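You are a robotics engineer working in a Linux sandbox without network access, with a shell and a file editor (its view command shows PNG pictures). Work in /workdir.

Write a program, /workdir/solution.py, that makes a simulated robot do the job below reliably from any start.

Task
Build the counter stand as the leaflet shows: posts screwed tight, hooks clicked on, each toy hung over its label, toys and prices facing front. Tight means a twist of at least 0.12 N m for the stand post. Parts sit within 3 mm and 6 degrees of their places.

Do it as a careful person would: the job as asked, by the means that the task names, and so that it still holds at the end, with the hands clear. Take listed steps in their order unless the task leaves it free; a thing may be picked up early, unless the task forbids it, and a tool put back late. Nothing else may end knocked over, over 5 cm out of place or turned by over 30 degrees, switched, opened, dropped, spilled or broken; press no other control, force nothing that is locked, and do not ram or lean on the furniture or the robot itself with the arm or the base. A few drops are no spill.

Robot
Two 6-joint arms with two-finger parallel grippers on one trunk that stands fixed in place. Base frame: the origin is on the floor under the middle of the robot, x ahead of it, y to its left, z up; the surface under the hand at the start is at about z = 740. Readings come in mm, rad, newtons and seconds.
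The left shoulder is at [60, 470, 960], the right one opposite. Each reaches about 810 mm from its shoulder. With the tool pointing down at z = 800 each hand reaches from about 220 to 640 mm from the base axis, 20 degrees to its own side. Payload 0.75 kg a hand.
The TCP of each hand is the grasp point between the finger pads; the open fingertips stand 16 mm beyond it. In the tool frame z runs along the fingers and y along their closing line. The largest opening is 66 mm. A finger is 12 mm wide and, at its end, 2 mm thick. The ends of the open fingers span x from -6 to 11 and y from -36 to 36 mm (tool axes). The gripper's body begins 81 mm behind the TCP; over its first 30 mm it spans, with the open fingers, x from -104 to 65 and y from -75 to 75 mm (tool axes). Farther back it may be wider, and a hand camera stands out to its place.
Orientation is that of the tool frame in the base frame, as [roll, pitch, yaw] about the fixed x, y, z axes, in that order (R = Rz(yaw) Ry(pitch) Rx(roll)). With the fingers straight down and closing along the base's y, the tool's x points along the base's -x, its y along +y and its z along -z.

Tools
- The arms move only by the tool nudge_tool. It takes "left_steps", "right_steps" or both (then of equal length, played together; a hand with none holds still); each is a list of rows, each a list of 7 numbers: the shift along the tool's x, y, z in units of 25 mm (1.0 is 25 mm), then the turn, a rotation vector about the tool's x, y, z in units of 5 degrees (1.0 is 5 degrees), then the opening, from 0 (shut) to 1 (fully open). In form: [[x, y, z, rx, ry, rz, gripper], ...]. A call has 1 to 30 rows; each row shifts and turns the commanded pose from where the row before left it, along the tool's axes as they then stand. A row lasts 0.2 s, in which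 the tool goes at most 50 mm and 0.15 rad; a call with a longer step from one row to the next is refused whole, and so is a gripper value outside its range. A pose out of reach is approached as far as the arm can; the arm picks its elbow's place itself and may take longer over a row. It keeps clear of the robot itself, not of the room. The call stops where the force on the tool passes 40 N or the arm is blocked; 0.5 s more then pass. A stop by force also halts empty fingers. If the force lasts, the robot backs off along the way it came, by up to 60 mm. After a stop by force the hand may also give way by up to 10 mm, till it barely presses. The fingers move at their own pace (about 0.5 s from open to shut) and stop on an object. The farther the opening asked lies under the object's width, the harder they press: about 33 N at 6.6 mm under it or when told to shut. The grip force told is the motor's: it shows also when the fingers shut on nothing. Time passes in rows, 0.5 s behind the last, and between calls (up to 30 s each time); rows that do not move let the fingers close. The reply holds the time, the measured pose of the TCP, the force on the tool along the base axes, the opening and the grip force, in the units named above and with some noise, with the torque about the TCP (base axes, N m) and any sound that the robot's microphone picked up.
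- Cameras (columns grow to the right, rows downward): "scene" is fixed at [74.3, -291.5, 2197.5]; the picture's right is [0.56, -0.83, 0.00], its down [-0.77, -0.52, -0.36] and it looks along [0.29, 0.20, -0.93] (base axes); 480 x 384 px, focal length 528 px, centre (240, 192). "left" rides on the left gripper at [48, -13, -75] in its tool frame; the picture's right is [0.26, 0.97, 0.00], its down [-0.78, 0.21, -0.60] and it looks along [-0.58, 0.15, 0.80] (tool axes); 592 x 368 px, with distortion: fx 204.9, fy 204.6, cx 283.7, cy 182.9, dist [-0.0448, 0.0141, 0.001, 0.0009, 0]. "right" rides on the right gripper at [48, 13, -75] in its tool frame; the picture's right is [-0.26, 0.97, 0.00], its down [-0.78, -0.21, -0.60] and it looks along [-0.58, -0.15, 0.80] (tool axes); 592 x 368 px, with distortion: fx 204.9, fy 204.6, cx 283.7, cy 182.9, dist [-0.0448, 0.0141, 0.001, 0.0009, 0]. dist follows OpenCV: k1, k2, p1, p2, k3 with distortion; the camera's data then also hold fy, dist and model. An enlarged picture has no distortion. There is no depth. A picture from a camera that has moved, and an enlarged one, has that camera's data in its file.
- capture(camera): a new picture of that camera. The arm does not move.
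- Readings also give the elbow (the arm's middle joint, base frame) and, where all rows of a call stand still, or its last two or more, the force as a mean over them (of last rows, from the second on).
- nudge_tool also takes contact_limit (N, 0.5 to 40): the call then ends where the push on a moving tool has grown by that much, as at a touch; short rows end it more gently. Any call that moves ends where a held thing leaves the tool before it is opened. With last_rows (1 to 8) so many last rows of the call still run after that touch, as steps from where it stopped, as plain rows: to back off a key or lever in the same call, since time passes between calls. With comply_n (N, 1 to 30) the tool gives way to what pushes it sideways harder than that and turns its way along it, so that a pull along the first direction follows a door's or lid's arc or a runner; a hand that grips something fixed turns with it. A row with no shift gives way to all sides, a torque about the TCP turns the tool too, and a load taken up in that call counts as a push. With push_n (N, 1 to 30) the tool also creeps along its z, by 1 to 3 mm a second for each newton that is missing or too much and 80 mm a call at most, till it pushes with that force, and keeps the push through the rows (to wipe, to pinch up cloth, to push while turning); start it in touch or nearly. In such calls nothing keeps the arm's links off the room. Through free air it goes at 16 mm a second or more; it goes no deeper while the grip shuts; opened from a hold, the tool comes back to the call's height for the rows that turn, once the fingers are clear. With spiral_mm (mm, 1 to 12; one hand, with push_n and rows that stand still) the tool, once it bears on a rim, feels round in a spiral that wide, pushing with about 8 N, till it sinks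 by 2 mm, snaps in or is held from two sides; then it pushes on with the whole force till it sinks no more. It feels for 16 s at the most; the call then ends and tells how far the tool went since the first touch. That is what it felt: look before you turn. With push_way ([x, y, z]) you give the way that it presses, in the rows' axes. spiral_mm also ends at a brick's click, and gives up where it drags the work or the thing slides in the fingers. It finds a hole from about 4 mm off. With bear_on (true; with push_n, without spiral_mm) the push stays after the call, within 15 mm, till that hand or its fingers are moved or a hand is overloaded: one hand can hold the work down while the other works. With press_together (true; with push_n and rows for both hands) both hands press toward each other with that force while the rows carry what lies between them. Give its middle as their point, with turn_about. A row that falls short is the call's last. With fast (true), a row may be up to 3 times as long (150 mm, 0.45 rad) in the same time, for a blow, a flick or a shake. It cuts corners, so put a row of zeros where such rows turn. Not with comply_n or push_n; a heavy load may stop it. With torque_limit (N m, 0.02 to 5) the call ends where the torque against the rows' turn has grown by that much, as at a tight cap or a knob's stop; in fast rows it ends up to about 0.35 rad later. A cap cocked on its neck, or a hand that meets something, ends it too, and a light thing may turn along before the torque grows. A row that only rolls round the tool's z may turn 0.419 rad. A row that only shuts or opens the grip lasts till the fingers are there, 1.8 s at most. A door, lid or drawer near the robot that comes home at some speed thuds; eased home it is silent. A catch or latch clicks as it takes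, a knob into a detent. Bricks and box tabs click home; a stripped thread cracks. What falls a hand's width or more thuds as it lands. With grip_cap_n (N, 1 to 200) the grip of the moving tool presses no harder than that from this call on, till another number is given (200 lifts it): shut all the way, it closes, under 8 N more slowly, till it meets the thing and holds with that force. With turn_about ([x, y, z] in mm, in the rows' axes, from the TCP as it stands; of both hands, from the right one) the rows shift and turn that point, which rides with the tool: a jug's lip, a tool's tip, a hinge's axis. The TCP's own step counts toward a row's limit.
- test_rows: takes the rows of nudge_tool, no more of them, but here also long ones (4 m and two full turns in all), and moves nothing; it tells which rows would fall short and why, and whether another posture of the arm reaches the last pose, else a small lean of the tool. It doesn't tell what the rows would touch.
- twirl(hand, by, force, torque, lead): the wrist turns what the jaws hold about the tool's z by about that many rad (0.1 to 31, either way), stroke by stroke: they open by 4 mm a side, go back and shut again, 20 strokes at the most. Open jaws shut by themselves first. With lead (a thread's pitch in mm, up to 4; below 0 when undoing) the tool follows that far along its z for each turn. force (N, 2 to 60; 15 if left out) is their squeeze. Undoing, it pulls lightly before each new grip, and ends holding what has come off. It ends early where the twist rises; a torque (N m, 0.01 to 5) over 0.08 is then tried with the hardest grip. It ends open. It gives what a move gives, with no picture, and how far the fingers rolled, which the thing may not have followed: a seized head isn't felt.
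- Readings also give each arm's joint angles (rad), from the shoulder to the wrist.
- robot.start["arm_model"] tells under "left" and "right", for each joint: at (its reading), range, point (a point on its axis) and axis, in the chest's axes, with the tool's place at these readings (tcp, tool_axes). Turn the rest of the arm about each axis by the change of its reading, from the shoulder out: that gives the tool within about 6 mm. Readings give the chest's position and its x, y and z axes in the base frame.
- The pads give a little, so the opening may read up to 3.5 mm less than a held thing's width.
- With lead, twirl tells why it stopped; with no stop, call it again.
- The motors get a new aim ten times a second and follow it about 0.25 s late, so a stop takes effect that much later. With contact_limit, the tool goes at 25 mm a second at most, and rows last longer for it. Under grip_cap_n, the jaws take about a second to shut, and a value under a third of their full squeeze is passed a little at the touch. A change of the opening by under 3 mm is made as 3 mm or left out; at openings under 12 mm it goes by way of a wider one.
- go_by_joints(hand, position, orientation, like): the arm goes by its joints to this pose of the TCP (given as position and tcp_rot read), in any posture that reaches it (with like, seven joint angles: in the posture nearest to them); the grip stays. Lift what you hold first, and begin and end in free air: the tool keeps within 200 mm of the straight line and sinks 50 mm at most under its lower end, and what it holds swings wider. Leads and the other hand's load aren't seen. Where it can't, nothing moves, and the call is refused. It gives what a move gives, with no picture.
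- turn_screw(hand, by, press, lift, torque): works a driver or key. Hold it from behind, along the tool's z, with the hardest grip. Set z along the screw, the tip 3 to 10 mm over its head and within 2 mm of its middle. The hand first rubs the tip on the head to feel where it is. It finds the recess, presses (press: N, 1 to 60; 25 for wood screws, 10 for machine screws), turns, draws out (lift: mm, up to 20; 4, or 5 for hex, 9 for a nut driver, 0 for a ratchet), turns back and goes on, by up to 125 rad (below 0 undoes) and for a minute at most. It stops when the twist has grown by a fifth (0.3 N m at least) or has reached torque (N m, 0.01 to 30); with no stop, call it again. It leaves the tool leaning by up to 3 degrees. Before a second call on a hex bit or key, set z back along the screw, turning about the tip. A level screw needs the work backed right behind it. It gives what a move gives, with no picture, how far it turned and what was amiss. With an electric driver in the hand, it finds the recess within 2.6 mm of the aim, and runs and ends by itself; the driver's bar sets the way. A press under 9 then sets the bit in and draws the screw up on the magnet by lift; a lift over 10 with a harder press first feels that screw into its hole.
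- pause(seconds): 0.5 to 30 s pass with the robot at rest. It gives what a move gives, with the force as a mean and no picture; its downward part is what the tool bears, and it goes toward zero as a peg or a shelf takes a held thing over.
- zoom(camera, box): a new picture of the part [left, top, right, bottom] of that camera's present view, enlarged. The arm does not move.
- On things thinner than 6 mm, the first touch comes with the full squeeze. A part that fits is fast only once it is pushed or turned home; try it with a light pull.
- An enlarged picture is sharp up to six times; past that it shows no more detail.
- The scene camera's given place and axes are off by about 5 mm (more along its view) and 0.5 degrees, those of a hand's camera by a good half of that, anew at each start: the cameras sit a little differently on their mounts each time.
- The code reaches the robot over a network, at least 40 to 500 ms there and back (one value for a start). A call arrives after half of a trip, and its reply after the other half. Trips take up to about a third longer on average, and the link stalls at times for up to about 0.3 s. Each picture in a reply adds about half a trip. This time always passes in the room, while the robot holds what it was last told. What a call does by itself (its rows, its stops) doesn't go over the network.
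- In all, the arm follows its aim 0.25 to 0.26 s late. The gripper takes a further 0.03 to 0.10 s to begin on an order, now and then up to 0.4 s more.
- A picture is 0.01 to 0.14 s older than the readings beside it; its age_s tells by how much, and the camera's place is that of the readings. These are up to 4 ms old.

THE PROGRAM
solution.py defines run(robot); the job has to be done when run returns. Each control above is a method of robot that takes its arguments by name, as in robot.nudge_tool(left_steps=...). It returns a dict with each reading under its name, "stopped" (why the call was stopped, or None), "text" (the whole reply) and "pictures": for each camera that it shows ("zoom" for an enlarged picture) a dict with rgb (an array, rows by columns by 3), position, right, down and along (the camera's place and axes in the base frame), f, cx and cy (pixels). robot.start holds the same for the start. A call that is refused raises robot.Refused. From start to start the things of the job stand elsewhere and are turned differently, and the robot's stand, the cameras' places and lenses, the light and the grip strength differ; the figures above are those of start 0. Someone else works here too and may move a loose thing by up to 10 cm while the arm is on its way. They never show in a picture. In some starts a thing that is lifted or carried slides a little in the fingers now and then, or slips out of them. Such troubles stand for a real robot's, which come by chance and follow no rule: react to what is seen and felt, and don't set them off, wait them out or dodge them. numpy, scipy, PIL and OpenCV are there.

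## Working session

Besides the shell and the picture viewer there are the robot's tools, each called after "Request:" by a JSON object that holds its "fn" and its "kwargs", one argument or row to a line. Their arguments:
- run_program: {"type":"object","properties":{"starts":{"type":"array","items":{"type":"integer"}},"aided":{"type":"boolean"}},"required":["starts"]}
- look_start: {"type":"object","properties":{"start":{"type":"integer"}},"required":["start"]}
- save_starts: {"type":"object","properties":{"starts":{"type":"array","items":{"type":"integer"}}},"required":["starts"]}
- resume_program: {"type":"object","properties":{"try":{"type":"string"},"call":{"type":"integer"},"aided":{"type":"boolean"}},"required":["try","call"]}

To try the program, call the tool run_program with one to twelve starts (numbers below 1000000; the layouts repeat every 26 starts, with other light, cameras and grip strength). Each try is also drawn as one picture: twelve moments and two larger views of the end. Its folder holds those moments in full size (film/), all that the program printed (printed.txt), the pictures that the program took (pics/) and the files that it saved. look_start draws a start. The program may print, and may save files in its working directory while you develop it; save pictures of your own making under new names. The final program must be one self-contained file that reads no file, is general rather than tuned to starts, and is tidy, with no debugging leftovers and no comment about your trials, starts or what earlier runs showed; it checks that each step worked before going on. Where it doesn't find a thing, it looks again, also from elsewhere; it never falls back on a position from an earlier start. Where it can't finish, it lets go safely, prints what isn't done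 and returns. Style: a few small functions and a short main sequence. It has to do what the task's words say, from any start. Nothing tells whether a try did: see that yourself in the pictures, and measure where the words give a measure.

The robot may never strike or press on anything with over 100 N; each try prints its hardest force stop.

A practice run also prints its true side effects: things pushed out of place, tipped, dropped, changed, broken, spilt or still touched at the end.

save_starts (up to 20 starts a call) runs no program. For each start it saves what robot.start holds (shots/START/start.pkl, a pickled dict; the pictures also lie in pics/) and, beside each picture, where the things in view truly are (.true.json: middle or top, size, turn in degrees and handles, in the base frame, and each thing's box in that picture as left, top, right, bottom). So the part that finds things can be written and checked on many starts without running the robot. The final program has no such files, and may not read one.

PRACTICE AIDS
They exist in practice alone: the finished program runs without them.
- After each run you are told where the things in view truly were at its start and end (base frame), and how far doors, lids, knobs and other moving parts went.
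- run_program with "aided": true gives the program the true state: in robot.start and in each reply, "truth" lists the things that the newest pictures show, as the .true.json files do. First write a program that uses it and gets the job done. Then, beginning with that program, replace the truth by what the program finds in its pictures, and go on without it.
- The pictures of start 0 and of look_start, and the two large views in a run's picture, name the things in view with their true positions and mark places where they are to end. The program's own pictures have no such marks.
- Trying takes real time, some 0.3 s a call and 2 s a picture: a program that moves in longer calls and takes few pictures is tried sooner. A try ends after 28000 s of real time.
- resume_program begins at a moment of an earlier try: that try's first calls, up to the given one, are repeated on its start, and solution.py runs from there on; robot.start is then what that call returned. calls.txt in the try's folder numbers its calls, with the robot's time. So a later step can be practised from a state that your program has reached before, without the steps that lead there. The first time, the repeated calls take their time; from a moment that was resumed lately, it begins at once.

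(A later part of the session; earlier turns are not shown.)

Request:
{"fn": "run_program", "kwargs": {
  "starts": [31,35,22,25]
}}

```text
start 31: the program ran to its end; ended at 540 s after 227 calls; force stops 0; side effects: none; picture: runs/029_start31/film.png
truly, at the start (base frame, mm): stand base middle [525.0, 50.0, 752.0], turned -90.0 degrees; hook bar middle [410.0, 50.0, 765.0], turned -90.0 degrees; yellow toy card middle [592.0, 489.0, 751.0], turned -10.0 degrees; blue toy card middle [269.0, 470.0, 751.0], turned 88.0 degrees; green toy card middle [666.0, 324.0, 751.0], turned 69.0 degrees; pink toy card middle [458.0, 490.0, 755.0], turned -112.0 degrees; price ticket holder middle [285.0, -294.0, 753.0], turned -50.0 degrees; price ticket holder middle [463.0, -347.0, 753.0], turned -50.0 degrees; price ticket holder middle [454.0, -262.0, 753.0], turned 33.0 degrees; header sign middle [322.0, 50.0, 770.0], turned -90.0 degrees; stand post middle [585.0, 413.0, 864.0], turned -90.0 degrees; stand post middle [585.0, 337.0, 864.0], turned -90.0 degrees; display hook middle [587.0, -162.0, 750.0], turned 164.0 degrees; display hook middle [556.0, -262.0, 782.0], turned -90.0 degrees; display hook middle [556.0, -308.0, 782.0], turned -90.0 degrees; display hook middle [560.0, -442.0, 762.0], turned 89.0 degrees
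truly, at the end (base frame, mm): stand base middle [525.0, 50.0, 752.0], turned -90.0 degrees; hook bar middle [410.0, 50.0, 765.0], turned -90.0 degrees; yellow toy card middle [592.0, 489.0, 751.0], turned -10.0 degrees; blue toy card middle [269.0, 470.0, 751.0], turned 88.0 degrees; green toy card middle [666.0, 324.0, 751.0], turned 69.0 degrees; pink toy card middle [458.0, 490.0, 755.0], turned -112.0 degrees; price ticket holder middle [285.0, -294.0, 753.0], turned -50.0 degrees; price ticket holder middle [463.0, -347.0, 753.0], turned -50.0 degrees; price ticket holder middle [454.0, -262.0, 753.0], turned 33.0 degrees; price ticket holder middle [274.0, -98.0, 753.0], turned -94.0 degrees; header sign middle [322.0, 50.0, 770.0], turned -90.0 degrees; stand post middle [585.0, 413.0, 864.0], turned -90.0 degrees; stand post middle [585.0, 337.0, 864.0], turned -90.0 degrees; display hook middle [587.0, -162.0, 750.0], turned 164.0 degrees; display hook middle [556.0, -262.0, 782.0], turned -90.0 degrees; display hook middle [556.0, -308.0, 782.0], turned -90.0 degrees

start 35: the program ran to its end; ended at 468 s after 208 calls; force stops 0; side effects: none; picture: runs/029_start35/film.png
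truly, at the start (base frame, mm): stand base middle [522.0, 50.0, 752.0], turned -89.0 degrees; hook bar middle [410.0, 50.0, 765.0], turned -90.0 degrees; yellow toy card middle [355.0, 254.0, 754.0], turned -63.0 degrees; blue toy card middle [582.0, 369.0, 751.0], turned 117.0 degrees; green toy card middle [279.0, 280.0, 758.0], turned 103.0 degrees; pink toy card middle [369.0, 559.0, 751.0], turned -16.0 degrees; price ticket holder middle [652.0, -329.0, 753.0], turned 177.0 degrees; price ticket holder middle [308.0, -421.0, 753.0], turned -13.0 degrees; price ticket holder middle [475.0, -440.0, 753.0], turned 22.0 degrees; price ticket holder middle [383.0, -329.0, 753.0], turned -68.0 degrees; header sign middle [325.0, -44.0, 770.0], turned -97.0 degrees; stand post middle [697.0, 342.0, 864.0], turned -67.0 degrees; stand post middle [727.0, 272.0, 864.0], turned -67.0 degrees; display hook middle [519.0, -207.0, 782.0], turned -77.0 degrees; display hook middle [530.0, -251.0, 782.0], turned -77.0 degrees; display hook middle [540.0, -296.0, 782.0], turned -77.0 degrees
truly, at the end (base frame, mm): stand base middle [522.0, 50.0, 752.0], turned -89.0 degrees; hook bar middle [410.0, 50.0, 765.0], turned -90.0 degrees; yellow toy card middle [355.0, 254.0, 754.0], turned -63.0 degrees; blue toy card middle [582.0, 369.0, 751.0], turned 117.0 degrees; green toy card middle [279.0, 280.0, 758.0], turned 103.0 degrees; pink toy card middle [369.0, 559.0, 751.0], turned -16.0 degrees; price ticket holder middle [652.0, -329.0, 753.0], turned 177.0 degrees; price ticket holder middle [308.0, -421.0, 753.0], turned -13.0 degrees; price ticket holder middle [475.0, -440.0, 753.0], turned 22.0 degrees; price ticket holder middle [383.0, -329.0, 753.0], turned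 -68.0 degrees; header sign middle [325.0, -44.0, 770.0], turned -97.0 degrees; stand post middle [697.0, 342.0, 864.0], turned -67.0 degrees; stand post middle [727.0, 272.0, 864.0], turned -67.0 degrees; display hook middle [519.0, -207.0, 782.0], turned -77.0 degrees; display hook middle [530.0, -251.0, 782.0], turned -77.0 degrees; display hook middle [540.0, -296.0, 782.0], turned -77.0 degrees

start 22: the program ran to its end; ended at 520 s after 185 calls; force stops 0; side effects: none; picture: runs/029_start22/film.png
truly, at the start (base frame, mm): stand base middle [676.0, 176.0, 752.0], turned 175.0 degrees; hook bar middle [436.0, 46.0, 765.0], turned -86.0 degrees; yellow toy card middle [446.0, 579.0, 751.0], turned -69.0 degrees; blue toy card middle [393.0, 43.0, 752.0], turned 56.0 degrees; green toy card middle [486.0, 432.0, 770.0], turned -95.0 degrees; pink toy card middle [535.0, 439.0, 751.0], turned 175.0 degrees; price ticket holder middle [582.0, -443.0, 753.0], turned -176.0 degrees; price ticket holder middle [367.0, -66.0, 753.0], turned 74.0 degrees; price ticket holder middle [413.0, -236.0, 753.0], turned 118.0 degrees; price ticket holder middle [570.0, -125.0, 753.0], turned 128.0 degrees; header sign middle [298.0, 166.0, 770.0], turned -93.0 degrees; stand post middle [623.0, 428.0, 864.0], turned -75.0 degrees; stand post middle [642.0, 354.0, 864.0], turned -75.0 degrees; display hook middle [567.0, -196.0, 782.0], turned -110.0 degrees; display hook middle [551.0, -239.0, 782.0], turned -110.0 degrees; display hook middle [535.0, -283.0, 782.0], turned -110.0 degrees
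truly, at the end (base frame, mm): stand base middle [676.0, 176.0, 752.0], turned 175.0 degrees; hook bar middle [436.0, 46.0, 765.0], turned -86.0 degrees; yellow toy card middle [446.0, 579.0, 751.0], turned -69.0 degrees; blue toy card middle [393.0, 43.0, 752.0], turned 56.0 degrees; green toy card middle [486.0, 432.0, 770.0], turned -95.0 degrees; pink toy card middle [535.0, 439.0, 751.0], turned 175.0 degrees; price ticket holder middle [582.0, -443.0, 753.0], turned -176.0 degrees; price ticket holder middle [367.0, -66.0, 753.0], turned 74.0 degrees; price ticket holder middle [413.0, -236.0, 753.0], turned 118.0 degrees; price ticket holder middle [570.0, -125.0, 753.0], turned 128.0 degrees; header sign middle [298.0, 166.0, 770.0], turned -93.0 degrees; stand post middle [623.0, 428.0, 864.0], turned -75.0 degrees; stand post middle [642.0, 354.0, 864.0], turned -75.0 degrees; display hook middle [567.0, -196.0, 782.0], turned -110.0 degrees; display hook middle [551.0, -239.0, 782.0], turned -110.0 degrees; display hook middle [535.0, -283.0, 782.0], turned -110.0 degrees

start 25: the program ran to its end; ended at 717 s after 244 calls; force stops 0; side effects: none; picture: runs/029_start25/film.png
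truly, at the start (base frame, mm): stand base middle [491.0, 70.0, 752.0], turned -88.0 degrees; hook bar middle [349.0, 101.0, 765.0], turned -90.0 degrees; yellow toy card middle [372.0, 595.0, 751.0], turned 137.0 degrees; blue toy card middle [473.0, 433.0, 751.0], turned -5.0 degrees; green toy card middle [446.0, 352.0, 751.0], turned 9.0 degrees; pink toy card middle [259.0, 435.0, 756.0], turned -165.0 degrees; price ticket holder middle [285.0, -331.0, 753.0], turned 135.0 degrees; price ticket holder middle [291.0, -177.0, 753.0], turned -86.0 degrees; price ticket holder middle [235.0, -210.0, 753.0], turned 131.0 degrees; price ticket holder middle [355.0, -197.0, 753.0], turned -29.0 degrees; header sign middle [263.0, 80.0, 770.0], turned -81.0 degrees; stand post middle [604.0, 391.0, 864.0], turned -107.0 degrees; stand post middle [583.0, 318.0, 864.0], turned -107.0 degrees; display hook middle [506.0, -166.0, 782.0], turned -90.0 degrees; display hook middle [506.0, -212.0, 782.0], turned -90.0 degrees; display hook middle [506.0, -258.0, 782.0], turned -90.0 degrees
truly, at the end (base frame, mm): stand base middle [491.0, 70.0, 752.0], turned -88.0 degrees; hook bar middle [349.0, 101.0, 765.0], turned -90.0 degrees; yellow toy card middle [372.0, 595.0, 751.0], turned 137.0 degrees; blue toy card middle [473.0, 433.0, 751.0], turned -5.0 degrees; green toy card middle [446.0, 352.0, 751.0], turned 9.0 degrees; pink toy card middle [259.0, 435.0, 756.0], turned -165.0 degrees; price ticket holder middle [285.0, -331.0, 753.0], turned 135.0 degrees; price ticket holder middle [291.0, -177.0, 753.0], turned -86.0 degrees; price ticket holder middle [235.0, -210.0, 753.0], turned 131.0 degrees; price ticket holder middle [355.0, -197.0, 753.0], turned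 -29.0 degrees; header sign middle [263.0, 80.0, 770.0], turned -81.0 degrees; stand post middle [604.0, 391.0, 864.0], turned -107.0 degrees; stand post middle [583.0, 318.0, 864.0], turned -107.0 degrees; display hook middle [506.0, -166.0, 782.0], turned -90.0 degrees; display hook middle [506.0, -212.0, 782.0], turned -90.0 degrees; display hook middle [506.0, -258.0, 782.0], turned -90.0 degrees
```

```bash
cd /workdir; for s in 31 35; do ./lg 029_start$s 'BODY|FAIL|False|TEXT' 130; done
```

```text
[124 292s c37] fit r_price_holder FAIL share 0.10 sur 0.2 inno [-0.3 -0.2 -1.1 0 -1.7 0.1] at [552.2 -445.8 777.3]
[124 292s c37] CONFIRM price holder False [552.23 -445.82 777.33]
[227 540s c58] BODY base True [529 61 752.] stand base [4 11 0.] tilt 0 0 yaw -90 -90.0
[227 540s c58] BODY leaflet True [791 -298 869.] display hook [235 10 87.] tilt 0 3 yaw -90 -90.0
[227 540s c58] BODY header True [326 59 770.] header sign [4 9 0.] tilt 0 0 yaw 91 -90.0
[227 540s c58] BODY bar True [414 59 765.] hook bar [4 9 0.] tilt 1 0 yaw -90 -90.0
[227 540s c58] BODY rack True [392 393 750.] pink toy card [-66 -97 -5.] tilt 0 90 yaw 90 -112.0
[227 540s c58] BODY rack True [579 -274 761.] display hook [23 -12 -21.] tilt 0 3 yaw -89 -90.0
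[227 540s c58] BODY rack False [0 0 13.] price ticket holder [-274 98 -740.] tilt 0 0 yaw 0 -94.0
[227 540s c58] BODY post True [586 349 864.] stand post [1 12 0.] tilt 0 0 yaw 1 -90.0
[227 540s c58] BODY post True [585 425 864.] stand post [0 12 0.] tilt 0 0 yaw 0 -90.0
[227 540s c58] BODY card True [668 337 753.] green toy card [2 13 2.] tilt 90 90 yaw 69 69.0
[227 540s c58] BODY card True [268 480 752.] blue toy card [-1 10 1.] tilt 90 90 yaw 88 88.0
[227 540s c58] BODY card True [593 378 750.] green toy card [-73 54 -1.] tilt 88 90 yaw 1 69.0
[227 540s c58] BODY card True [459 505 777.] pink toy card [1 15 22.] tilt 90 90 yaw 69 -112.0
[227 540s c58] BODY price holder True [280 -90 754.] price ticket holder [6 8 1.] tilt 2 0 yaw 86 -94.0
[227 540s c58] BODY price holder True [292 -287 755.] price ticket holder [7 7 2.] tilt 1 0 yaw -49 -50.0
[227 540s c58] BODY price holder True [471 -339 753.] price ticket holder [8 8 -0.] tilt 1 0 yaw -49 -50.0
[227 540s c58] BODY price holder True [461 -252 753.] price ticket holder [7 10 -0.] tilt 0 0 yaw -146 33.0
[227 540s c58] BODY hook True [568 -432 760.] display hook [12 -124 -22.] tilt 3 3 yaw 89 -90.0
[227 540s c58] BODY hook True [563 -252 781.] display hook [7 10 -1.] tilt 3 3 yaw -89 -90.0
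[227 540s c58] BODY hook True [564 -298 780.] display hook [8 10 -2.] tilt 3 3 yaw -89 -90.0
[227 540s c58] BODY hook True [593 -151 748.] display hook [6 11 -2.] tilt 89 90 yaw 153 164.0
[109 218s c29] fit r_card FAIL share 0.15 sur 0.3 inno [1.4 -1.2 1.7 0 -1.2 -1.3] at [357.5 -326.9 795.8]
[109 218s c29] CONFIRM card False [357.47 -326.95 795.84]
[114 230s c30] fit l_card FAIL share 0.21 sur 0.2 inno [-1.7 -0.1 0.9 0 1.5 0] at [283.8 320.6 766]
[114 230s c30] CONFIRM card False [283.84 320.57 766.02]
[127 262s c33] fit r_price_holder FAIL share 0.31 sur 0.9 inno [-0.1 -1.2 -0.5 0.6 0.4 -0.3] at [307.9 -426.7 754]
[127 262s c33] CONFIRM price holder False [307.91 -426.66 754.04]
[135 277s c34] fit r_price_holder FAIL share 0.33 sur 2.6 inno [1.5 1.2 -4.3 -0.2 0.9 0.3] at [535.1 -366 750.1]
[135 277s c34] CONFIRM price holder False [535.11 -366.03 750.14]
[154 328s c45] fit l_card FAIL share 0.46 sur 13.8 inno [17.6 -8.2 -13.4 0.4 8 0] at [285.8 293.2 787.2]
[154 328s c45] CONFIRM card False [285.78 293.16 787.25]
[157 337s c45] fit r_card FAIL share 0.22 sur 0.1 inno [1.2 0 -0.1 -0.1 -0.3 0.8] at [310.9 -434.2 794]
[157 337s c45] CONFIRM card False [310.92 -434.19 793.95]
[160 345s c46] fit l_card FAIL share 0.35 sur 2.3 inno [-1.6 -6.4 2.9 -6 2.8 0.3] at [255.6 278.5 751.2]
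[160 345s c46] CONFIRM card False [255.59 278.48 751.2]
[162 350s c47] fit l_card FAIL share 0.42 sur 4.5 inno [2.4 -4 -2 -7.6 1.2 17.3] at [327 270.4 750.4]
[162 350s c47] CONFIRM card False [326.96 270.45 750.4]
[208 468s c57] BODY base True [520 42 752.] stand base [-2 -8 0.] tilt 0 0 yaw -89 -89.0
[208 468s c57] BODY leaflet True [843 -260 869.] price ticket holder [191 69 116.] tilt 0 0 yaw -90 177.0
[208 468s c57] BODY header True [322 -51 772.] header sign [-3 -7 2.] tilt 0 0 yaw 83 -97.0
[208 468s c57] BODY bar True [408 42 766.] hook bar [-2 -8 1.] tilt 1 0 yaw -90 -90.0
[208 468s c57] BODY rack True [390 378 750.] yellow toy card [35 124 -4.] tilt 0 90 yaw 90 -63.0
[208 468s c57] BODY rack True [548 -279 761.] display hook [8 17 -21.] tilt 0 3 yaw -77 -77.0
[208 468s c57] BODY rack True [712 300 753.] stand post [-15 28 -111.] tilt 0 0 yaw 113 -67.0
[208 468s c57] BODY post True [725 264 866.] stand post [-2 -8 2.] tilt 0 0 yaw 113 -67.0
[208 468s c57] BODY post True [695 334 866.] stand post [-2 -8 2.] tilt 1 0 yaw 112 -67.0
[208 468s c57] BODY card True [581 362 753.] blue toy card [-1 -7 2.] tilt 90 90 yaw 117 117.0
[208 468s c57] BODY card True [368 553 752.] pink toy card [-1 -6 1.] tilt 90 90 yaw -16 -16.0
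[208 468s c57] BODY card True [353 247 755.] yellow toy card [-2 -7 1.] tilt 90 90 yaw -63 -63.0
[208 468s c57] BODY card True [277 274 758.] green toy card [-2 -6 -0.] tilt 118 118 yaw 103 103.0
[208 468s c57] BODY price holder True [379 -337 753.] price ticket holder [-4 -8 -0.] tilt 1 0 yaw -68 -68.0
[208 468s c57] BODY price holder True [472 -448 750.] price ticket holder [-3 -8 -3.] tilt 3 0 yaw 22 22.0
[208 468s c57] BODY price holder True [649 -339 750.] price ticket holder [-3 -10 -3.] tilt 1 0 yaw -3 177.0
[208 468s c57] BODY price holder True [304 -429 754.] price ticket holder [-4 -8 1.] tilt 0 0 yaw 167 -13.0
[208 468s c57] BODY hook True [516 -215 781.] display hook [-3 -8 -1.] tilt 3 3 yaw -77 -77.0
[208 468s c57] BODY hook True [527 -260 779.] display hook [-3 -9 -3.] tilt 3 3 yaw -77 -77.0
[208 468s c57] BODY hook True [538 -305 781.] display hook [-2 -9 -1.] tilt 3 3 yaw -77 -77.0
[208 468s c57] BODY hook True [530 -367 766.] display hook [-10 -71 -16.] tilt 5 3 yaw -57 -77.0
```

```bash
cd /workdir && wc -l src/* dev/*.py && cat src/00_head.py src/10_geometry.py src/20_shapes.py
```

```text
    31 src/00_head.py
    62 src/10_geometry.py
   153 src/20_shapes.py
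    85 src/30_belief.py
   185 src/40_vision.py
   320 src/50_arm.py
    96 src/60_world.py
   192 src/65_survey.py
   114 src/70_kinds.py
   205 src/80_handling.py
    25 src/90_main.py
    73 dev/dbg.py
    12 dev/det.py
    53 dev/e1.py
    11 dev/e2.py
    17 dev/e3.py
    25 dev/e4.py
    20 dev/e5.py
     8 dev/e6.py
    17 dev/e7.py
     6 dev/e8.py
     2 dev/e9.py
    19 dev/ex.py
    26 dev/fake.py
    80 dev/k0.py
    39 dev/m0.py
    23 dev/metro.py
  1488 dev/sol.py
   113 dev/v0.py
    16 dev/x.py
  3516 total
"""Builds the counter toy stand of the leaflet with two soft arms.

All places (the arms' links, the cameras, the parts) are frames of one Kalman filter, which is fed by fitting the
parts' known outlines to enlarged pictures. Each part is found, picked, handed over if need be, set into its place
and looked at again. Lengths are in mm and angles in rad; a part's front is its -y and its top its +z.
"""
import contextlib
import functools
import itertools
from dataclasses import dataclass

import cv2
import numpy as np
from numpy.lib.stride_tricks import sliding_window_view
from numpy.linalg import inv, norm
from scipy.sparse.csgraph import dijkstra
from scipy.spatial import ConvexHull
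from scipy.spatial.transform import Rotation

DEG = np.pi / 180
X, Y, Z = np.eye(3)
TABLE = 740.0
RANDOM = np.random.default_rng(0)


class Mishap(Exception):
    """A step did not go as it should."""


class NoWay(Mishap):
    """A move cannot be planned, so nothing has moved."""
# ------------------------------------------------------------------------------------------------------- geometry

def unit(vector):
    vector = np.asarray(vector, float)
    return vector / (norm(vector, axis=-1, keepdims=True) + 1e-12)


def pose(place=(0, 0, 0), turn=(0, 0, 0)):
    """Rigid transform from a shift and a rotation vector. Like the functions below, it also takes stacks."""
    place, turn = np.broadcast_arrays(place, turn)
    result = np.zeros(place.shape[:-1] + (4, 4))
    result[..., :3, :3] = Rotation.from_rotvec(1.0 * turn.reshape(-1, 3)).as_matrix().reshape(place.shape + (3,))
    result[..., :3, 3], result[..., 3, 3] = place, 1
    return result


def facing(place, z, y):
    """The pose at `place` that has the given z axis, and its y axis as near to `y` as can be."""
    z, x = unit(z), unit(np.cross(y, z))
    top = np.stack(np.broadcast_arrays(x, np.cross(z, x), z, place), -1)
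    return np.concatenate([top, 0 * top[..., :1, :] + [0, 0, 0, 1]], -2)


def screw(motion):
    """The pose that a twist (three shifts, three turns) leads to."""
    half = pose(turn=motion[..., 3:] / 2)
    return half @ pose(motion[..., :3], motion[..., 3:] / 2)


def turn_of(transform):
    return Rotation.from_matrix(transform[..., :3, :3]).as_rotvec()


def twist_of(transform):
    turn = turn_of(transform)
    return np.concatenate([Rotation.from_rotvec(-turn / 2).apply(transform[..., :3, 3]), turn], -1)


def apply(transform, points):
    moved = np.atleast_2d(points) @ transform[..., :3, :3].swapaxes(-1, -2) + transform[..., None, :3, 3]
    return moved[..., 0, :] if np.ndim(points) == 1 else moved


def adjoint(transform):
    """The matrix that takes twists from the transform's inner axes to its outer ones."""
    x, y, z = transform[:3, 3]
    result = np.zeros((6, 6))
    result[:3, :3] = result[3:, 3:] = transform[:3, :3]
    result[:3, 3:] = np.array([[0, -z, y], [z, 0, -x], [-y, x, 0]]) @ transform[:3, :3]
    return result


def line(start, end, step):
    """Poses along the straight line from one pose to another, both included, about `step` mm apart."""
    shift, turn = end[:3, 3] - start[:3, 3], turn_of(inv(start) @ end)
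    part = np.linspace(0, 1, 2 + int(max(norm(shift), 330 * norm(turn)) / step))[:, None]
    return pose(part * shift) @ start @ pose(turn=part * turn)


def scatter(shift, turn):
    """Covariance of a twist, from standard deviations in mm and in degrees."""
    return np.diag(np.r_[np.ones(3) * shift, np.ones(3) * turn * DEG] ** 2)
# --------------------------------------------------------------------------------------------------------- shapes

PALE, WARM, ANY = (0.09, 0.58), (0.55, 9), (0.15, 9)


class Shape:
    """Convex solids with printed outlines (`marks`) on them. `clear` solids are in the way but don't show.

    `downs` are those of its directions that may point down while it rests on the table, and `tint` is the range
    in which its colour differs from the table's. In so many `turns` about its z it looks the same.
    """

    def __init__(self, solids, marks=(), clear=(), downs=(-Z,), tint=PALE, turns=1):
        hulls = [ConvexHull(corners) for corners in [*solids, *clear]]
        edges = [(hull.points[np.delete(corners, k)], hull.equations[[face, other], :3], number < len(solids))
                 for number, hull in enumerate(hulls) for face, corners in enumerate(hull.simplices)
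                 for k, other in enumerate(hull.neighbors[face])
                 if other > face and hull.equations[face, :3] @ hull.equations[other, :3] < 0.9995]
        edges += [(corners[[k - 1, k]], [normal, normal / 2], True)
                  for corners, normal in marks for k in range(len(corners))]
        self.ends, self.normals, self.shows = (np.array(column) for column in zip(*edges))
        self.sharp = (self.normals[:, 0] * self.normals[:, 1]).sum(1) < 0.8
        planes = [np.unique(hull.equations.round(4), axis=0) for hull in hulls]
        self.planes, self.opaque = np.vstack(planes), len(solids)
        self.first = np.cumsum([0] + [len(some) for some in planes[:-1]])
        self.low, self.high = self.ends.min((0, 1)), self.ends.max((0, 1))
        self.middle, self.radius = (self.low + self.high) / 2, norm(self.high - self.low) / 2
        self.turns = pose(turn=np.arange(turns)[:, None] * 2 * np.pi / turns * Z)
        self.tint, self.rests = tint, inv(facing(self.middle, -np.array(downs), [0.001, 1, 0.001]))
        self.rests[:, 2, 3] -= apply(self.rests, np.vstack(self.ends))[..., 2].min(1)

    def distance(self, points):
        """Lower bound of each point's distance from the shape, negative inside."""
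        return np.maximum.reduceat(self.planes[:, :3] @ points.T + self.planes[:, 3:], self.first).min(0)

    def hides(self, points, eye, grown):
        """Which points the shape, grown by so many mm, hides from the eye."""
        slope = (eye - points) @ self.planes[:, :3].T + 1e-9
        cut = (grown - points @ self.planes[:, :3].T - self.planes[:, 3]) / slope
        enters = np.maximum.reduceat(np.where(slope < 0, cut, 0), self.first, 1).clip(0)
        leaves = np.minimum.reduceat(np.where(slope > 0, cut, 1), self.first, 1).clip(None, 1)
        return (enters < leaves)[:, :self.opaque].any(1)

    def outline(self, eye, count):
        """Points spread evenly over the edges that the eye sees, and the edges' directions there."""
        faces = np.einsum("ijk,ik->ij", self.normals, eye - self.ends[:, 0]) > 0
        start, end = self.ends[self.shows & faces.any(1) & (self.sharp | ~faces.all(1))].swapaxes(0, 1)
        length = norm(unit(start - eye) - unit(end - eye), axis=1) + 1e-9
        total = np.cumsum(length)
        along = (np.arange(count) + 0.5) / count * total[-1]
        edge = np.searchsorted(total, along)
        points = start[edge] + (end - start)[edge] * ((total[edge] - along) / length[edge])[:, None]
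        seen = ~self.hides(points, eye, -0.12)
        return points[seen], unit(end - start)[edge[seen]]

    def mismatch(self, one, other):
        """The angle between two poses, leaving out turns that make no difference."""
        return norm(turn_of(inv(one @ self.turns) @ other), axis=1).min()

    def balls(self, step):
        """Small balls (x, y, z, radius) that stand for the shape when it is carried past other things."""
        edges = [np.linspace(start, end, 2 + int(2 * norm(end - start) / step)) for start, end in self.ends]
        grid = box(*(np.linspace(low, high, 3 + 2 * int((high - low) / step / 5))
                     for low, high in zip(self.low, self.high)))
        points = np.vstack([*edges, grid[self.distance(grid) < 0]])
        kept = np.unique((points / step).round(), axis=0, return_index=True)[1]
        return np.c_[points[kept], np.full(len(kept), step / 3)]


def box(xs, ys, zs):
    return np.array(list(itertools.product(xs, ys, zs)), float)


def both(value):
    return -value, value


def lathe(profile, x=0.0, y=0.0, sides=20):
    angles = np.arange(sides) * 2 * np.pi / sides
    return np.array([(x + r * np.cos(angle), y + r * np.sin(angle), z) for r, z in profile for angle in angles])


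def prism(outline, axis, *levels):
    return np.vstack([np.insert(np.array(outline, float), axis, level, 1) for level in levels])


def rod(start, end, radius):
    way = np.subtract(end, start)
    return apply(facing(start, way, X), lathe([(radius, 0), (radius, norm(way))], sides=12))


def oblong(us, vs, radius=0.0):
    """Outline of a rectangle, with rounded corners if a radius is given."""
    centres = box(np.subtract(us, both(radius)), np.subtract(vs, both(radius)), [0])[[3, 1, 0, 2], :2]
    return [centre + radius * np.array([np.cos(angle), np.sin(angle)]) for k, centre in enumerate(centres)
            for angle in (k + np.linspace(0, 1, 4 if radius else 1)) * np.pi / 2]


SLOTS = (-127.5, -42.5, 42.5, 127.5)
STUDS = both(172.0)
BASE = Shape([box(both(192), both(68), (0, 12)), *(lathe([(4, 11), (4, 24), (3, 25)], x, 42) for x in STUDS)],
             [(prism(oblong((x - 33, x + 33), (-60, -24)), 2, 12), Z) for x in SLOTS], tint=ANY)
POST = Shape([lathe([(14, 0), (14, 15.5), (10, 19)]), lathe([(10, 19), (10, 142)]),
              lathe([(6, 142), (6, 211), (3, 220)])], downs=[-Z, (1, 0, 0.03)], turns=18)
BAR = Shape([box(both(180), (-13.5, -10), (0, 22)), *(lathe([(10, 0), (10, 50)], x) for x in STUDS),
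             *(prism([(x + s * 13.5, 22), (x + s * 16, 25), (x + s * 18, 25), (x + s * 19, 22)], 1, -13.5, -10)
               for x in SLOTS for s in both(1))],
            [*((lathe([(6.3, z)], x), way) for x in STUDS for z, way in ((0, -Z), (50, Z))),
             *((prism(oblong((x - 10.5, x + 10.5), (2, 18)), 1, -13.5), -Y) for x in SLOTS)], downs=[-Z, -Y, Y])
HEADER = Shape([box(both(162), both(2), (0, 60)), *(lathe([(10, 0), (10, 29), (7, 32)], x) for x in STUDS)],
               downs=[-Z, (0, 1, 0.1)], tint=WARM, turns=2)
HOOK = Shape([prism([(-5.3, 3), (-2.3, 3), (-2.3, -17), (-4.7, -20), (-5.3, -20)], 0, -12, 12),
              prism([(5.3, 3), (2.3, 3), (2.3, -12), (4.7, -15), (5.3, -15)], 0, -12, 12),
              box(both(12), both(5.3), (0, 3)),
              rod((0, -5.3, -15.7), (0, -67.3, -15.7), 1.5), rod((0, -67.3, -15.7), (0, -76.3, -10.7), 1.5),
              rod((0, -4.3, -0.8), (0, -14.3, 11.8), 1.5), rod((0, -14.3, 11.8), (0, -80, 11.8), 1.5),
              prism([(-8, 9), (8, 9), (8, 24), (6, 28), (-6, 28), (-8, 24)], 1, -82.7, -80)],
             downs=[(0, -0.04, -1), (-1, -0.05, 0), (1, -0.05, 0), (0, 0.22, 1)])
CARD = Shape([prism(oblong(both(36), both(56), 5), 1, -0.8, 0.8)],
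             [(prism(oblong(both(13), (38, 47), 3.4), 1, 0.8 * side), side * Y) for side in both(1)],
             [prism(oblong(both(23), (-42, 16), 9), 1, -21.2, -0.8)], [-Y, Y, -Z], ANY)
PRICE = Shape([box(both(26), both(5.5), (0, 26))], downs=[-Z, Y])
POST_RACK = Shape([box(both(65), both(30), (0, 14)), *(lathe([(4, 13), (4, 26)], x) for x in both(38))],
                  tint=WARM, turns=2)
HOOK_RACK = Shape([box(both(92), both(37), (0, 8)), box(both(92), (20.3, 23.8), (7, 41.5))], tint=WARM)
CARD_RACK = Shape([box(both(86), both(49), (0, 10)),
                   *(box(both(86), (y + 1.3 * side, y + 7 * side), (9, 20)) for y in both(32) for side in both(1))],
                  tint=WARM, turns=2)
RACKS = POST_RACK, HOOK_RACK, CARD_RACK
STOWED = {(POST_RACK, POST): pose(box(both(38), [0], [14])),
          (HOOK_RACK, HOOK): pose(box((-69, -23, 23, 69), [22], [41.5]), 3 * DEG * X)}
EASEL = pose(2 * Z, -31 * DEG * X)
LEAFLET = Shape([prism([(0, 2), (200, 2), (155, 260)], 0, -211, 211)],
                [(apply(EASEL, prism(oblong((x, x + 80.8), zs), 1, 0)), -EASEL[:3, 1])
                 for x in (-202, -40.4, 121.2) for zs in ((7, 138), (138, 269))], tint=ANY)
POST_HOLDER = POST_RACK  # DEV

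FINGER_SECTIONS = [(15, (-1, 8.5), (-0.5, 1.4)), (-28, (-16, 18), (3, 19.3)), (-47, (-33, 25), (3.6, 23)),
                   (-80, (-25, 17), (4, 23))]
FINGERS = [Shape([np.vstack([box(xs, side * np.array(ys), [z]) for z, xs, ys in pair])
                  for pair in itertools.pairwise(FINGER_SECTIONS)]) for side in both(1)]
FINGERTIPS = Shape([np.vstack([box(xs, side * (33 + np.array(ys)), [z]) for z, xs, ys in FINGER_SECTIONS[:2]])
                    for side in both(1)])
KNUCKLES = Shape([box((-33, 25), (36 * side, 56 * side), (-80, -28)) for side in both(1)])
PALM = Shape([box((-32, 22), both(75), (-105, -78)), box((20, 65), both(27), (-115, -71)),
              box((-104, -30), both(25), (-135, -92)), box((-40, 22), both(27), (-215, -100))])
FOREARM = Shape([box(both(25), both(32), (-320, 15))])
UPPER_ARM = Shape([box(both(25), both(35), (-20, 320)), box((0, 85), both(35), (275, 325))])
TRUNK = [Shape([box((-500, 178), both(620), (760, 836))]), Shape([box((-245, -165), both(45), (830, 1700))]),
         *(Shape([box((-60, 140), (y - 85, y + 85), (830, 990))]) for y in both(470))]
UNEXPLORED = Shape([], clear=[box((180, 1000), both(900), (600, TABLE))])
KEEP_OUT = [Shape([box((-500, 1500), both(1500), (600, TABLE))]), Shape([box((915, 1500), both(1500), (600, 1800))]),
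            Shape([box((100, 1500), (-1500, -630), (600, 1800))])]
```

```bash
cd /workdir && cat src/30_belief.py src/40_vision.py
```

```text
# ----------------------------------------------------------------------------------------- where things are believed

class Belief:
    """One Kalman filter over the small errors of all frames."""

    def __init__(self):
        self.frames, self.cov = [], np.zeros((0, 0))

    def update(self, jacobian, weight, pull):
        """Takes in a measurement of `jacobian @ errors`, given as an information matrix and vector."""
        shared = self.cov @ jacobian.T
        gain = shared @ inv(np.eye(6) + weight @ jacobian @ shared)
        self.cov -= gain @ weight @ shared.T
        self.cov = (self.cov + self.cov.T) / 2
        for frame, step in zip(self.frames, screw((gain @ pull).reshape(-1, 6))):
            frame.local = frame.local @ step


class Frame:
    """A pose that hangs on a parent frame (None: the room) by an uncertain transform and a known joint."""

    def __init__(self, belief, parent, local, cov):
        self.belief, self.parent, self.local, self.joint = belief, parent, local, np.eye(4)
        self.rows = slice(len(belief.cov), len(belief.cov) + 6)
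        belief.frames.append(self)
        belief.cov = np.pad(belief.cov, (0, 6))
        self.loosen(cov)

    @property
    def pose(self):
        return (self.parent.pose @ self.local if self.parent else self.local) @ self.joint

    def jacobian(self):
        result = self.parent.jacobian() if self.parent else np.zeros((6, len(self.belief.cov)))
        result[:, self.rows] = adjoint(self.pose @ self.joint.T)
        return result

    def seen_from(self, other):
        """The pose in the other frame, its covariance in its own axes, and its Jacobian by all errors."""
        own = self.pose
        jacobian = adjoint(inv(own)) @ (self.jacobian() - (other.jacobian() if other else 0))
        return inv(other.pose) @ own if other else own, jacobian @ self.belief.cov @ jacobian.T, jacobian

    def loosen(self, cov, axes=None):
        """Adds uncertainty, given in the frame's own axes or in those of a pose in the room."""
        change = np.eye(6) if axes is None else adjoint(inv(self.pose) @ axes)
        self.belief.cov[self.rows, self.rows] += change @ cov @ change.T

    def fade(self, kept):
        self.belief.cov[self.rows] *= kept
        self.belief.cov[:, self.rows] *= kept

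    def put(self, parent, local, cov, axes=None):
        """Forgets all about this frame and starts anew."""
        self.parent, self.local = parent, local
        self.fade(0)
        self.loosen(cov, axes)

    def hang_on(self, parent):
        """Makes the frame move with another one from now on."""
        self.local, cov, jacobian = self.seen_from(parent)
        self.parent, shared = parent, jacobian @ self.belief.cov
        shared[:, self.rows] = cov
        self.belief.cov[self.rows], self.belief.cov[:, self.rows] = shared, shared.T


class Body(Frame):
    """A thing on the table. It counts as an obstacle only while it is `known` where it is."""
    propped = 0.0

    def __init__(self, belief, name, shape):
        super().__init__(belief, None, np.eye(4), scatter(0, 0))
        self.name, self.shape, self.known = name, shape, False

    @property
    def middle(self):
        return apply(self.pose, self.shape.middle)

    def doubt(self, placed, eye):
        """Covariance, in its own axes, of a pose at which the body was glimpsed resting on the table."""
        middle, slant = apply(placed, self.shape.middle), self.propped / self.shape.radius / DEG
        cov = scatter((4, 4, 0.1), (slant + 0.03, slant + 0.03, 4 / self.shape.radius / DEG))
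        cov[:3, :3] += np.outer(unit(eye - middle), unit(eye - middle)) * self.propped ** 2
        change = adjoint(inv(placed) @ pose(middle))
        return change @ cov @ change.T
# ------------------------------------------------------------------------------------- fitting outlines to pictures

DIRECTIONS = 8
LIGHT = ((np.arange(256) / 255) ** 2.2).astype("f4")


def camera_pose(data):
    left, _, right = np.linalg.svd(np.array([data["right"], data["down"], data["along"]]).T)
    return np.r_[np.c_[left @ right, data["position"]], [[0, 0, 0, 1]]]


def edge_maps(rgb):
    """For each of some directions, how surely (0 to 255) an edge runs that way near each pixel."""
    tone = cv2.GaussianBlur(np.sqrt(rgb.astype("f4") + 10) * 20, (0, 0), 0.9)
    dx, dy = cv2.Sobel(tone, -1, 1, 0, scale=1 / 8), cv2.Sobel(tone, -1, 0, 1, scale=1 / 8)
    xx, xy, yy = (cv2.transform(product, np.ones((1, 3))) for product in (dx * dx, dx * dy, dy * dy))
    sure, maps = 255 * (xx + yy) / (xx + yy + 9), []
    for angle in np.arange(DIRECTIONS, dtype="f4") * np.pi / DIRECTIONS:
        share = (xx * np.sin(angle) ** 2 - xy * np.sin(2 * angle) + yy * np.cos(angle) ** 2) / (xx + yy + 1e-3)
        response = (sure * np.square(np.square(share))).astype("u1")
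        maps.append(cv2.GaussianBlur(cv2.dilate(response, np.ones((3, 3), "u1")), (0, 0), 1))
    return np.array(maps)


def windows_on(maps, reach):
    """For each pixel of the edge maps, and for some beyond their border, the square that reaches so far round it."""
    side = 2 * reach + 1
    return sliding_window_view(np.pad(maps, [(0, 0), (side, side), (side, side)], "edge"), (side, side), axis=(1, 2))


@dataclass
class Fit:
    """A pose in the camera, the share of the outline that shows there, and the pose's information matrix."""
    pose: np.ndarray
    share: float
    weight: np.ndarray
    surprise: float

    @property
    def merit(self):
        return self.share - 0.01 * self.surprise


class Picture:
    """An enlarged picture, which is free of distortion."""

    def __init__(self, data):
        self.rgb, self.focal, self.centre = data["rgb"], data["f"], np.array([data["cx"], data["cy"]]) - 0.5
        self.size = np.array(self.rgb.shape[1::-1])
        self.light, self.maps = cv2.GaussianBlur(LIGHT[self.rgb], (0, 0), 0.6), {}

    def project(self, points):
        return points[..., :2] / points[..., 2:].clip(1) * self.focal + self.centre

    def holds(self, points):
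        pixels = self.project(points)
        return (points[:, 2] > 35) & (pixels > 3).all(1) & (pixels < self.size - 4).all(1)

    def light_at(self, pixels):
        return cv2.remap(self.light, pixels.astype("f4"), None, cv2.INTER_CUBIC, borderMode=cv2.BORDER_REPLICATE)

    def flow(self, placed, points):
        """How the pixels of a body's points move with a twist of the body."""
        seen = apply(placed, points)
        shift = (placed[:2, :3] - (seen[:, :2] / seen[:, 2:])[..., None] * placed[2, :3]) / seen[:, 2:, None]
        return self.focal * np.concatenate([shift, np.cross(points[:, None], shift)], -1)

    def outline(self, shape, placed, screens, count):
        """At most `count` points of a shape's outline that lie in the picture and behind none of the screens."""
        points, ways = shape.outline(inv(placed)[:3, 3], 4 * count)
        kept = np.flatnonzero(self.holds(apply(placed, points)))
        kept = kept[::1 + len(kept) // (2 * count)]
        kept = kept[~hidden(apply(placed, points[kept]), np.zeros(3), screens)]
        kept = kept[np.linspace(0, len(kept) - 1, min(count, len(kept))).astype(int)]
        return points[kept], ways[kept]

    def nearest_edges(self, pixels, normals, reach):
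        """How far along each normal the likeliest edge lies, and how sure (0 to 1) it is."""
        offsets = np.arange(-reach - 1, reach + 1.1, 0.5)
        lanes = [self.light_at((pixels + side * normals[:, ::-1] * [1, -1])[:, None]
                               + normals[:, None] * offsets[:, None]) for side in (-1.5, 0, 1.5)]
        light = sum(lanes) / 3
        slope = norm(light[:, 2:] - light[:, :-2], axis=2)
        before, peak, after = slope[:, :-2], slope[:, 1:-1], slope[:, 2:]
        across = peak - norm(lanes[2] - lanes[0], axis=2)[:, 2:-2] / 3
        contrast = across.clip(0) * 116 / (light[:, 2:-2].mean(2).clip(0) + 0.003) ** 0.545
        sure = ((peak > before) & (peak >= after) & (contrast > 2.5)) * contrast / (contrast + 12)
        best = np.arange(len(pixels)), (sure * np.exp(-(offsets[2:-2] / reach) ** 2)).argmax(1)
        exact = offsets[2:-2] + ((before - after) / np.minimum(before + after - 2 * peak, -1e-6)).clip(-1, 1) / 4
        return exact[best], sure[best]

    def edges(self, scale):
        if scale not in self.maps:
            small = cv2.resize(self.rgb, None, fx=1 / scale, fy=1 / scale, interpolation=cv2.INTER_AREA)
            self.maps[scale] = edge_maps(small)
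        return self.maps[scale]

    def directions(self, placed, points, ways):
        x, y = (self.project(apply(placed, points + ways)) - self.project(apply(placed, points))).T
        return np.rint(np.arctan2(y, x) * DIRECTIONS / np.pi).astype(int) % DIRECTIONS

    def slide(self, windows, scale, placed, *probes):
        """The best (score, pose) that comes of sliding a body about; each probe is some of its points and their maps."""
        scores, reach, placed = 1.0, windows.shape[-1] // 2, placed.copy()
        for points, maps in probes:
            cells = ((self.project(apply(placed, points)) + 0.5) // scale).astype(int) + reach + 1
            columns, rows = cells.clip(0, np.subtract(windows.shape[2:0:-1], 1)).T
            scores *= windows[maps, rows, columns].sum(0, dtype="u2") / np.float32(255 * len(points) + 1)
        _, score, _, spot = cv2.minMaxLoc(scores)
        placed[:2, 3] += (np.array(spot) - reach) * scale * apply(placed, probes[0][0])[:, 2].mean() / self.focal
        return score, placed

    def search(self, shape, placed, cov, screens, count):
        """Tries poses round the given one, each at all shifts near by. Returns (score, pose) of the best few."""
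        points, ways = self.outline(shape, placed, screens, 100)
        if len(points) < 15:
            return []
        flow = self.flow(placed, points)
        warp = flow - flow.mean(0)
        wander = 2 * np.sqrt(np.linalg.eigvalsh(flow.mean(0) @ cov @ flow.mean(0).T)[-1]) + 3
        scale = int(np.clip(max(np.sqrt((warp @ cov * warp).sum() / len(warp)) / 3, wander / 16) + 0.5, 1, 6))
        windows = windows_on(self.edges(scale), min(int(wander / scale) + 1, 24))
        draws = RANDOM.multivariate_normal(np.zeros(6), cov, count, check_valid="ignore")
        tried = placed @ screw(draws * np.linspace(0, 2, count)[:, None] ** 0.5)
        results = [self.slide(windows, scale, trial, (points, self.directions(trial, points, ways))) for trial in tried]
        return self.distinct(results, points, 2 * scale)

    def distinct(self, results, points, apart):
        """The best three of some (score, pose) whose points lie so many pixels apart."""
        results = sorted(results, key=lambda result: -result[0])
        pixels, kept = [self.project(apply(placed, points)) for _, placed in results], []
        for k, (score, _) in enumerate(results):
            if len(kept) < 3 and score > 0.85 * results[0][0] and all(
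                    norm(pixels[k] - pixels[other], axis=1).mean() > apart for other in kept):
                kept.append(k)
        return [results[k] for k in kept]

    def refine(self, shape, placed, expected, cov, screens):
        """Pulls an outline that lies nearly right onto the picture's edges."""
        points, ways = self.outline(shape, placed, screens, 220)
        if len(points) < 25:
            return Fit(placed, 0, 0 * cov, 0)
        stiffness = inv(cov)
        blur = np.hypot(0.4, 0.15 * self.focal / apply(placed, points)[:, 2].mean())
        for reach in (5, 4, 3, 2, 2):
            pixels = self.project(apply(placed, points))
            normals = unit(self.project(apply(placed, points + 0.1 * ways)) - pixels)[:, ::-1] * [1, -1]
            offsets, sure = self.nearest_edges(pixels, normals, reach)
            flow = np.einsum("ij,ijk->ik", normals, self.flow(placed, points))
            error, left = twist_of(inv(expected) @ placed), offsets
            for _ in range(4):
                trust = sure / (1 + (left / max(reach / 3, blur)) ** 2) * 30 / len(points) / blur ** 2
                weight = flow.T * trust @ flow
                step = np.linalg.solve(weight + stiffness, flow.T @ (trust * offsets) - stiffness @ error)
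                left = offsets - flow @ step
            placed = placed @ screw(step)
        error = twist_of(inv(expected) @ placed)
        share = np.mean(np.minimum(3 * sure, 1) / (1 + (left / (2 * blur)) ** 4))
        return Fit(placed, share, weight, error @ stiffness @ error)

    def fit(self, shape, expected, cov, screens):
        """The likeliest pose of a shape, given where it is expected in the camera and how surely."""
        found, corners = [(0, expected)], box(*zip(shape.low, shape.high))
        flow = self.flow(expected, corners[apply(expected, corners)[:, 2] > 35])
        warp = flow - flow.sum(0) / max(len(flow), 1)
        rounds = 1 + np.digitize((warp @ cov * warp).sum() / 8, [4 ** 2, 14 ** 2, 50 ** 2])
        for k in range(rounds):
            found = self.distinct([result for _, placed in found for result in
                                   self.search(shape, placed, cov / 8 ** k, screens, 30 if k else 30 * rounds)],
                                  corners, 3)
        fits = [self.refine(shape, placed, expected, cov, screens) for _, placed in found + [(0, expected)]]
        return max(fits, key=lambda fit: fit.merit)


def hidden(points, eye, screens, grown=0.8):
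    """Which points lie behind one of the screens (shape, pose) for the eye."""
    result = np.zeros(len(points), bool)
    rays = unit(points - eye)
    for shape, placed in screens:
        middle = apply(placed, shape.middle) - eye
        near = ~result & (middle @ middle - (rays @ middle).clip(0) ** 2 < (shape.radius + grown) ** 2)
        if near.any():
            back = inv(placed)
            result[near] = shape.hides(apply(back, points[near]), apply(back, eye), grown)
    return result
```

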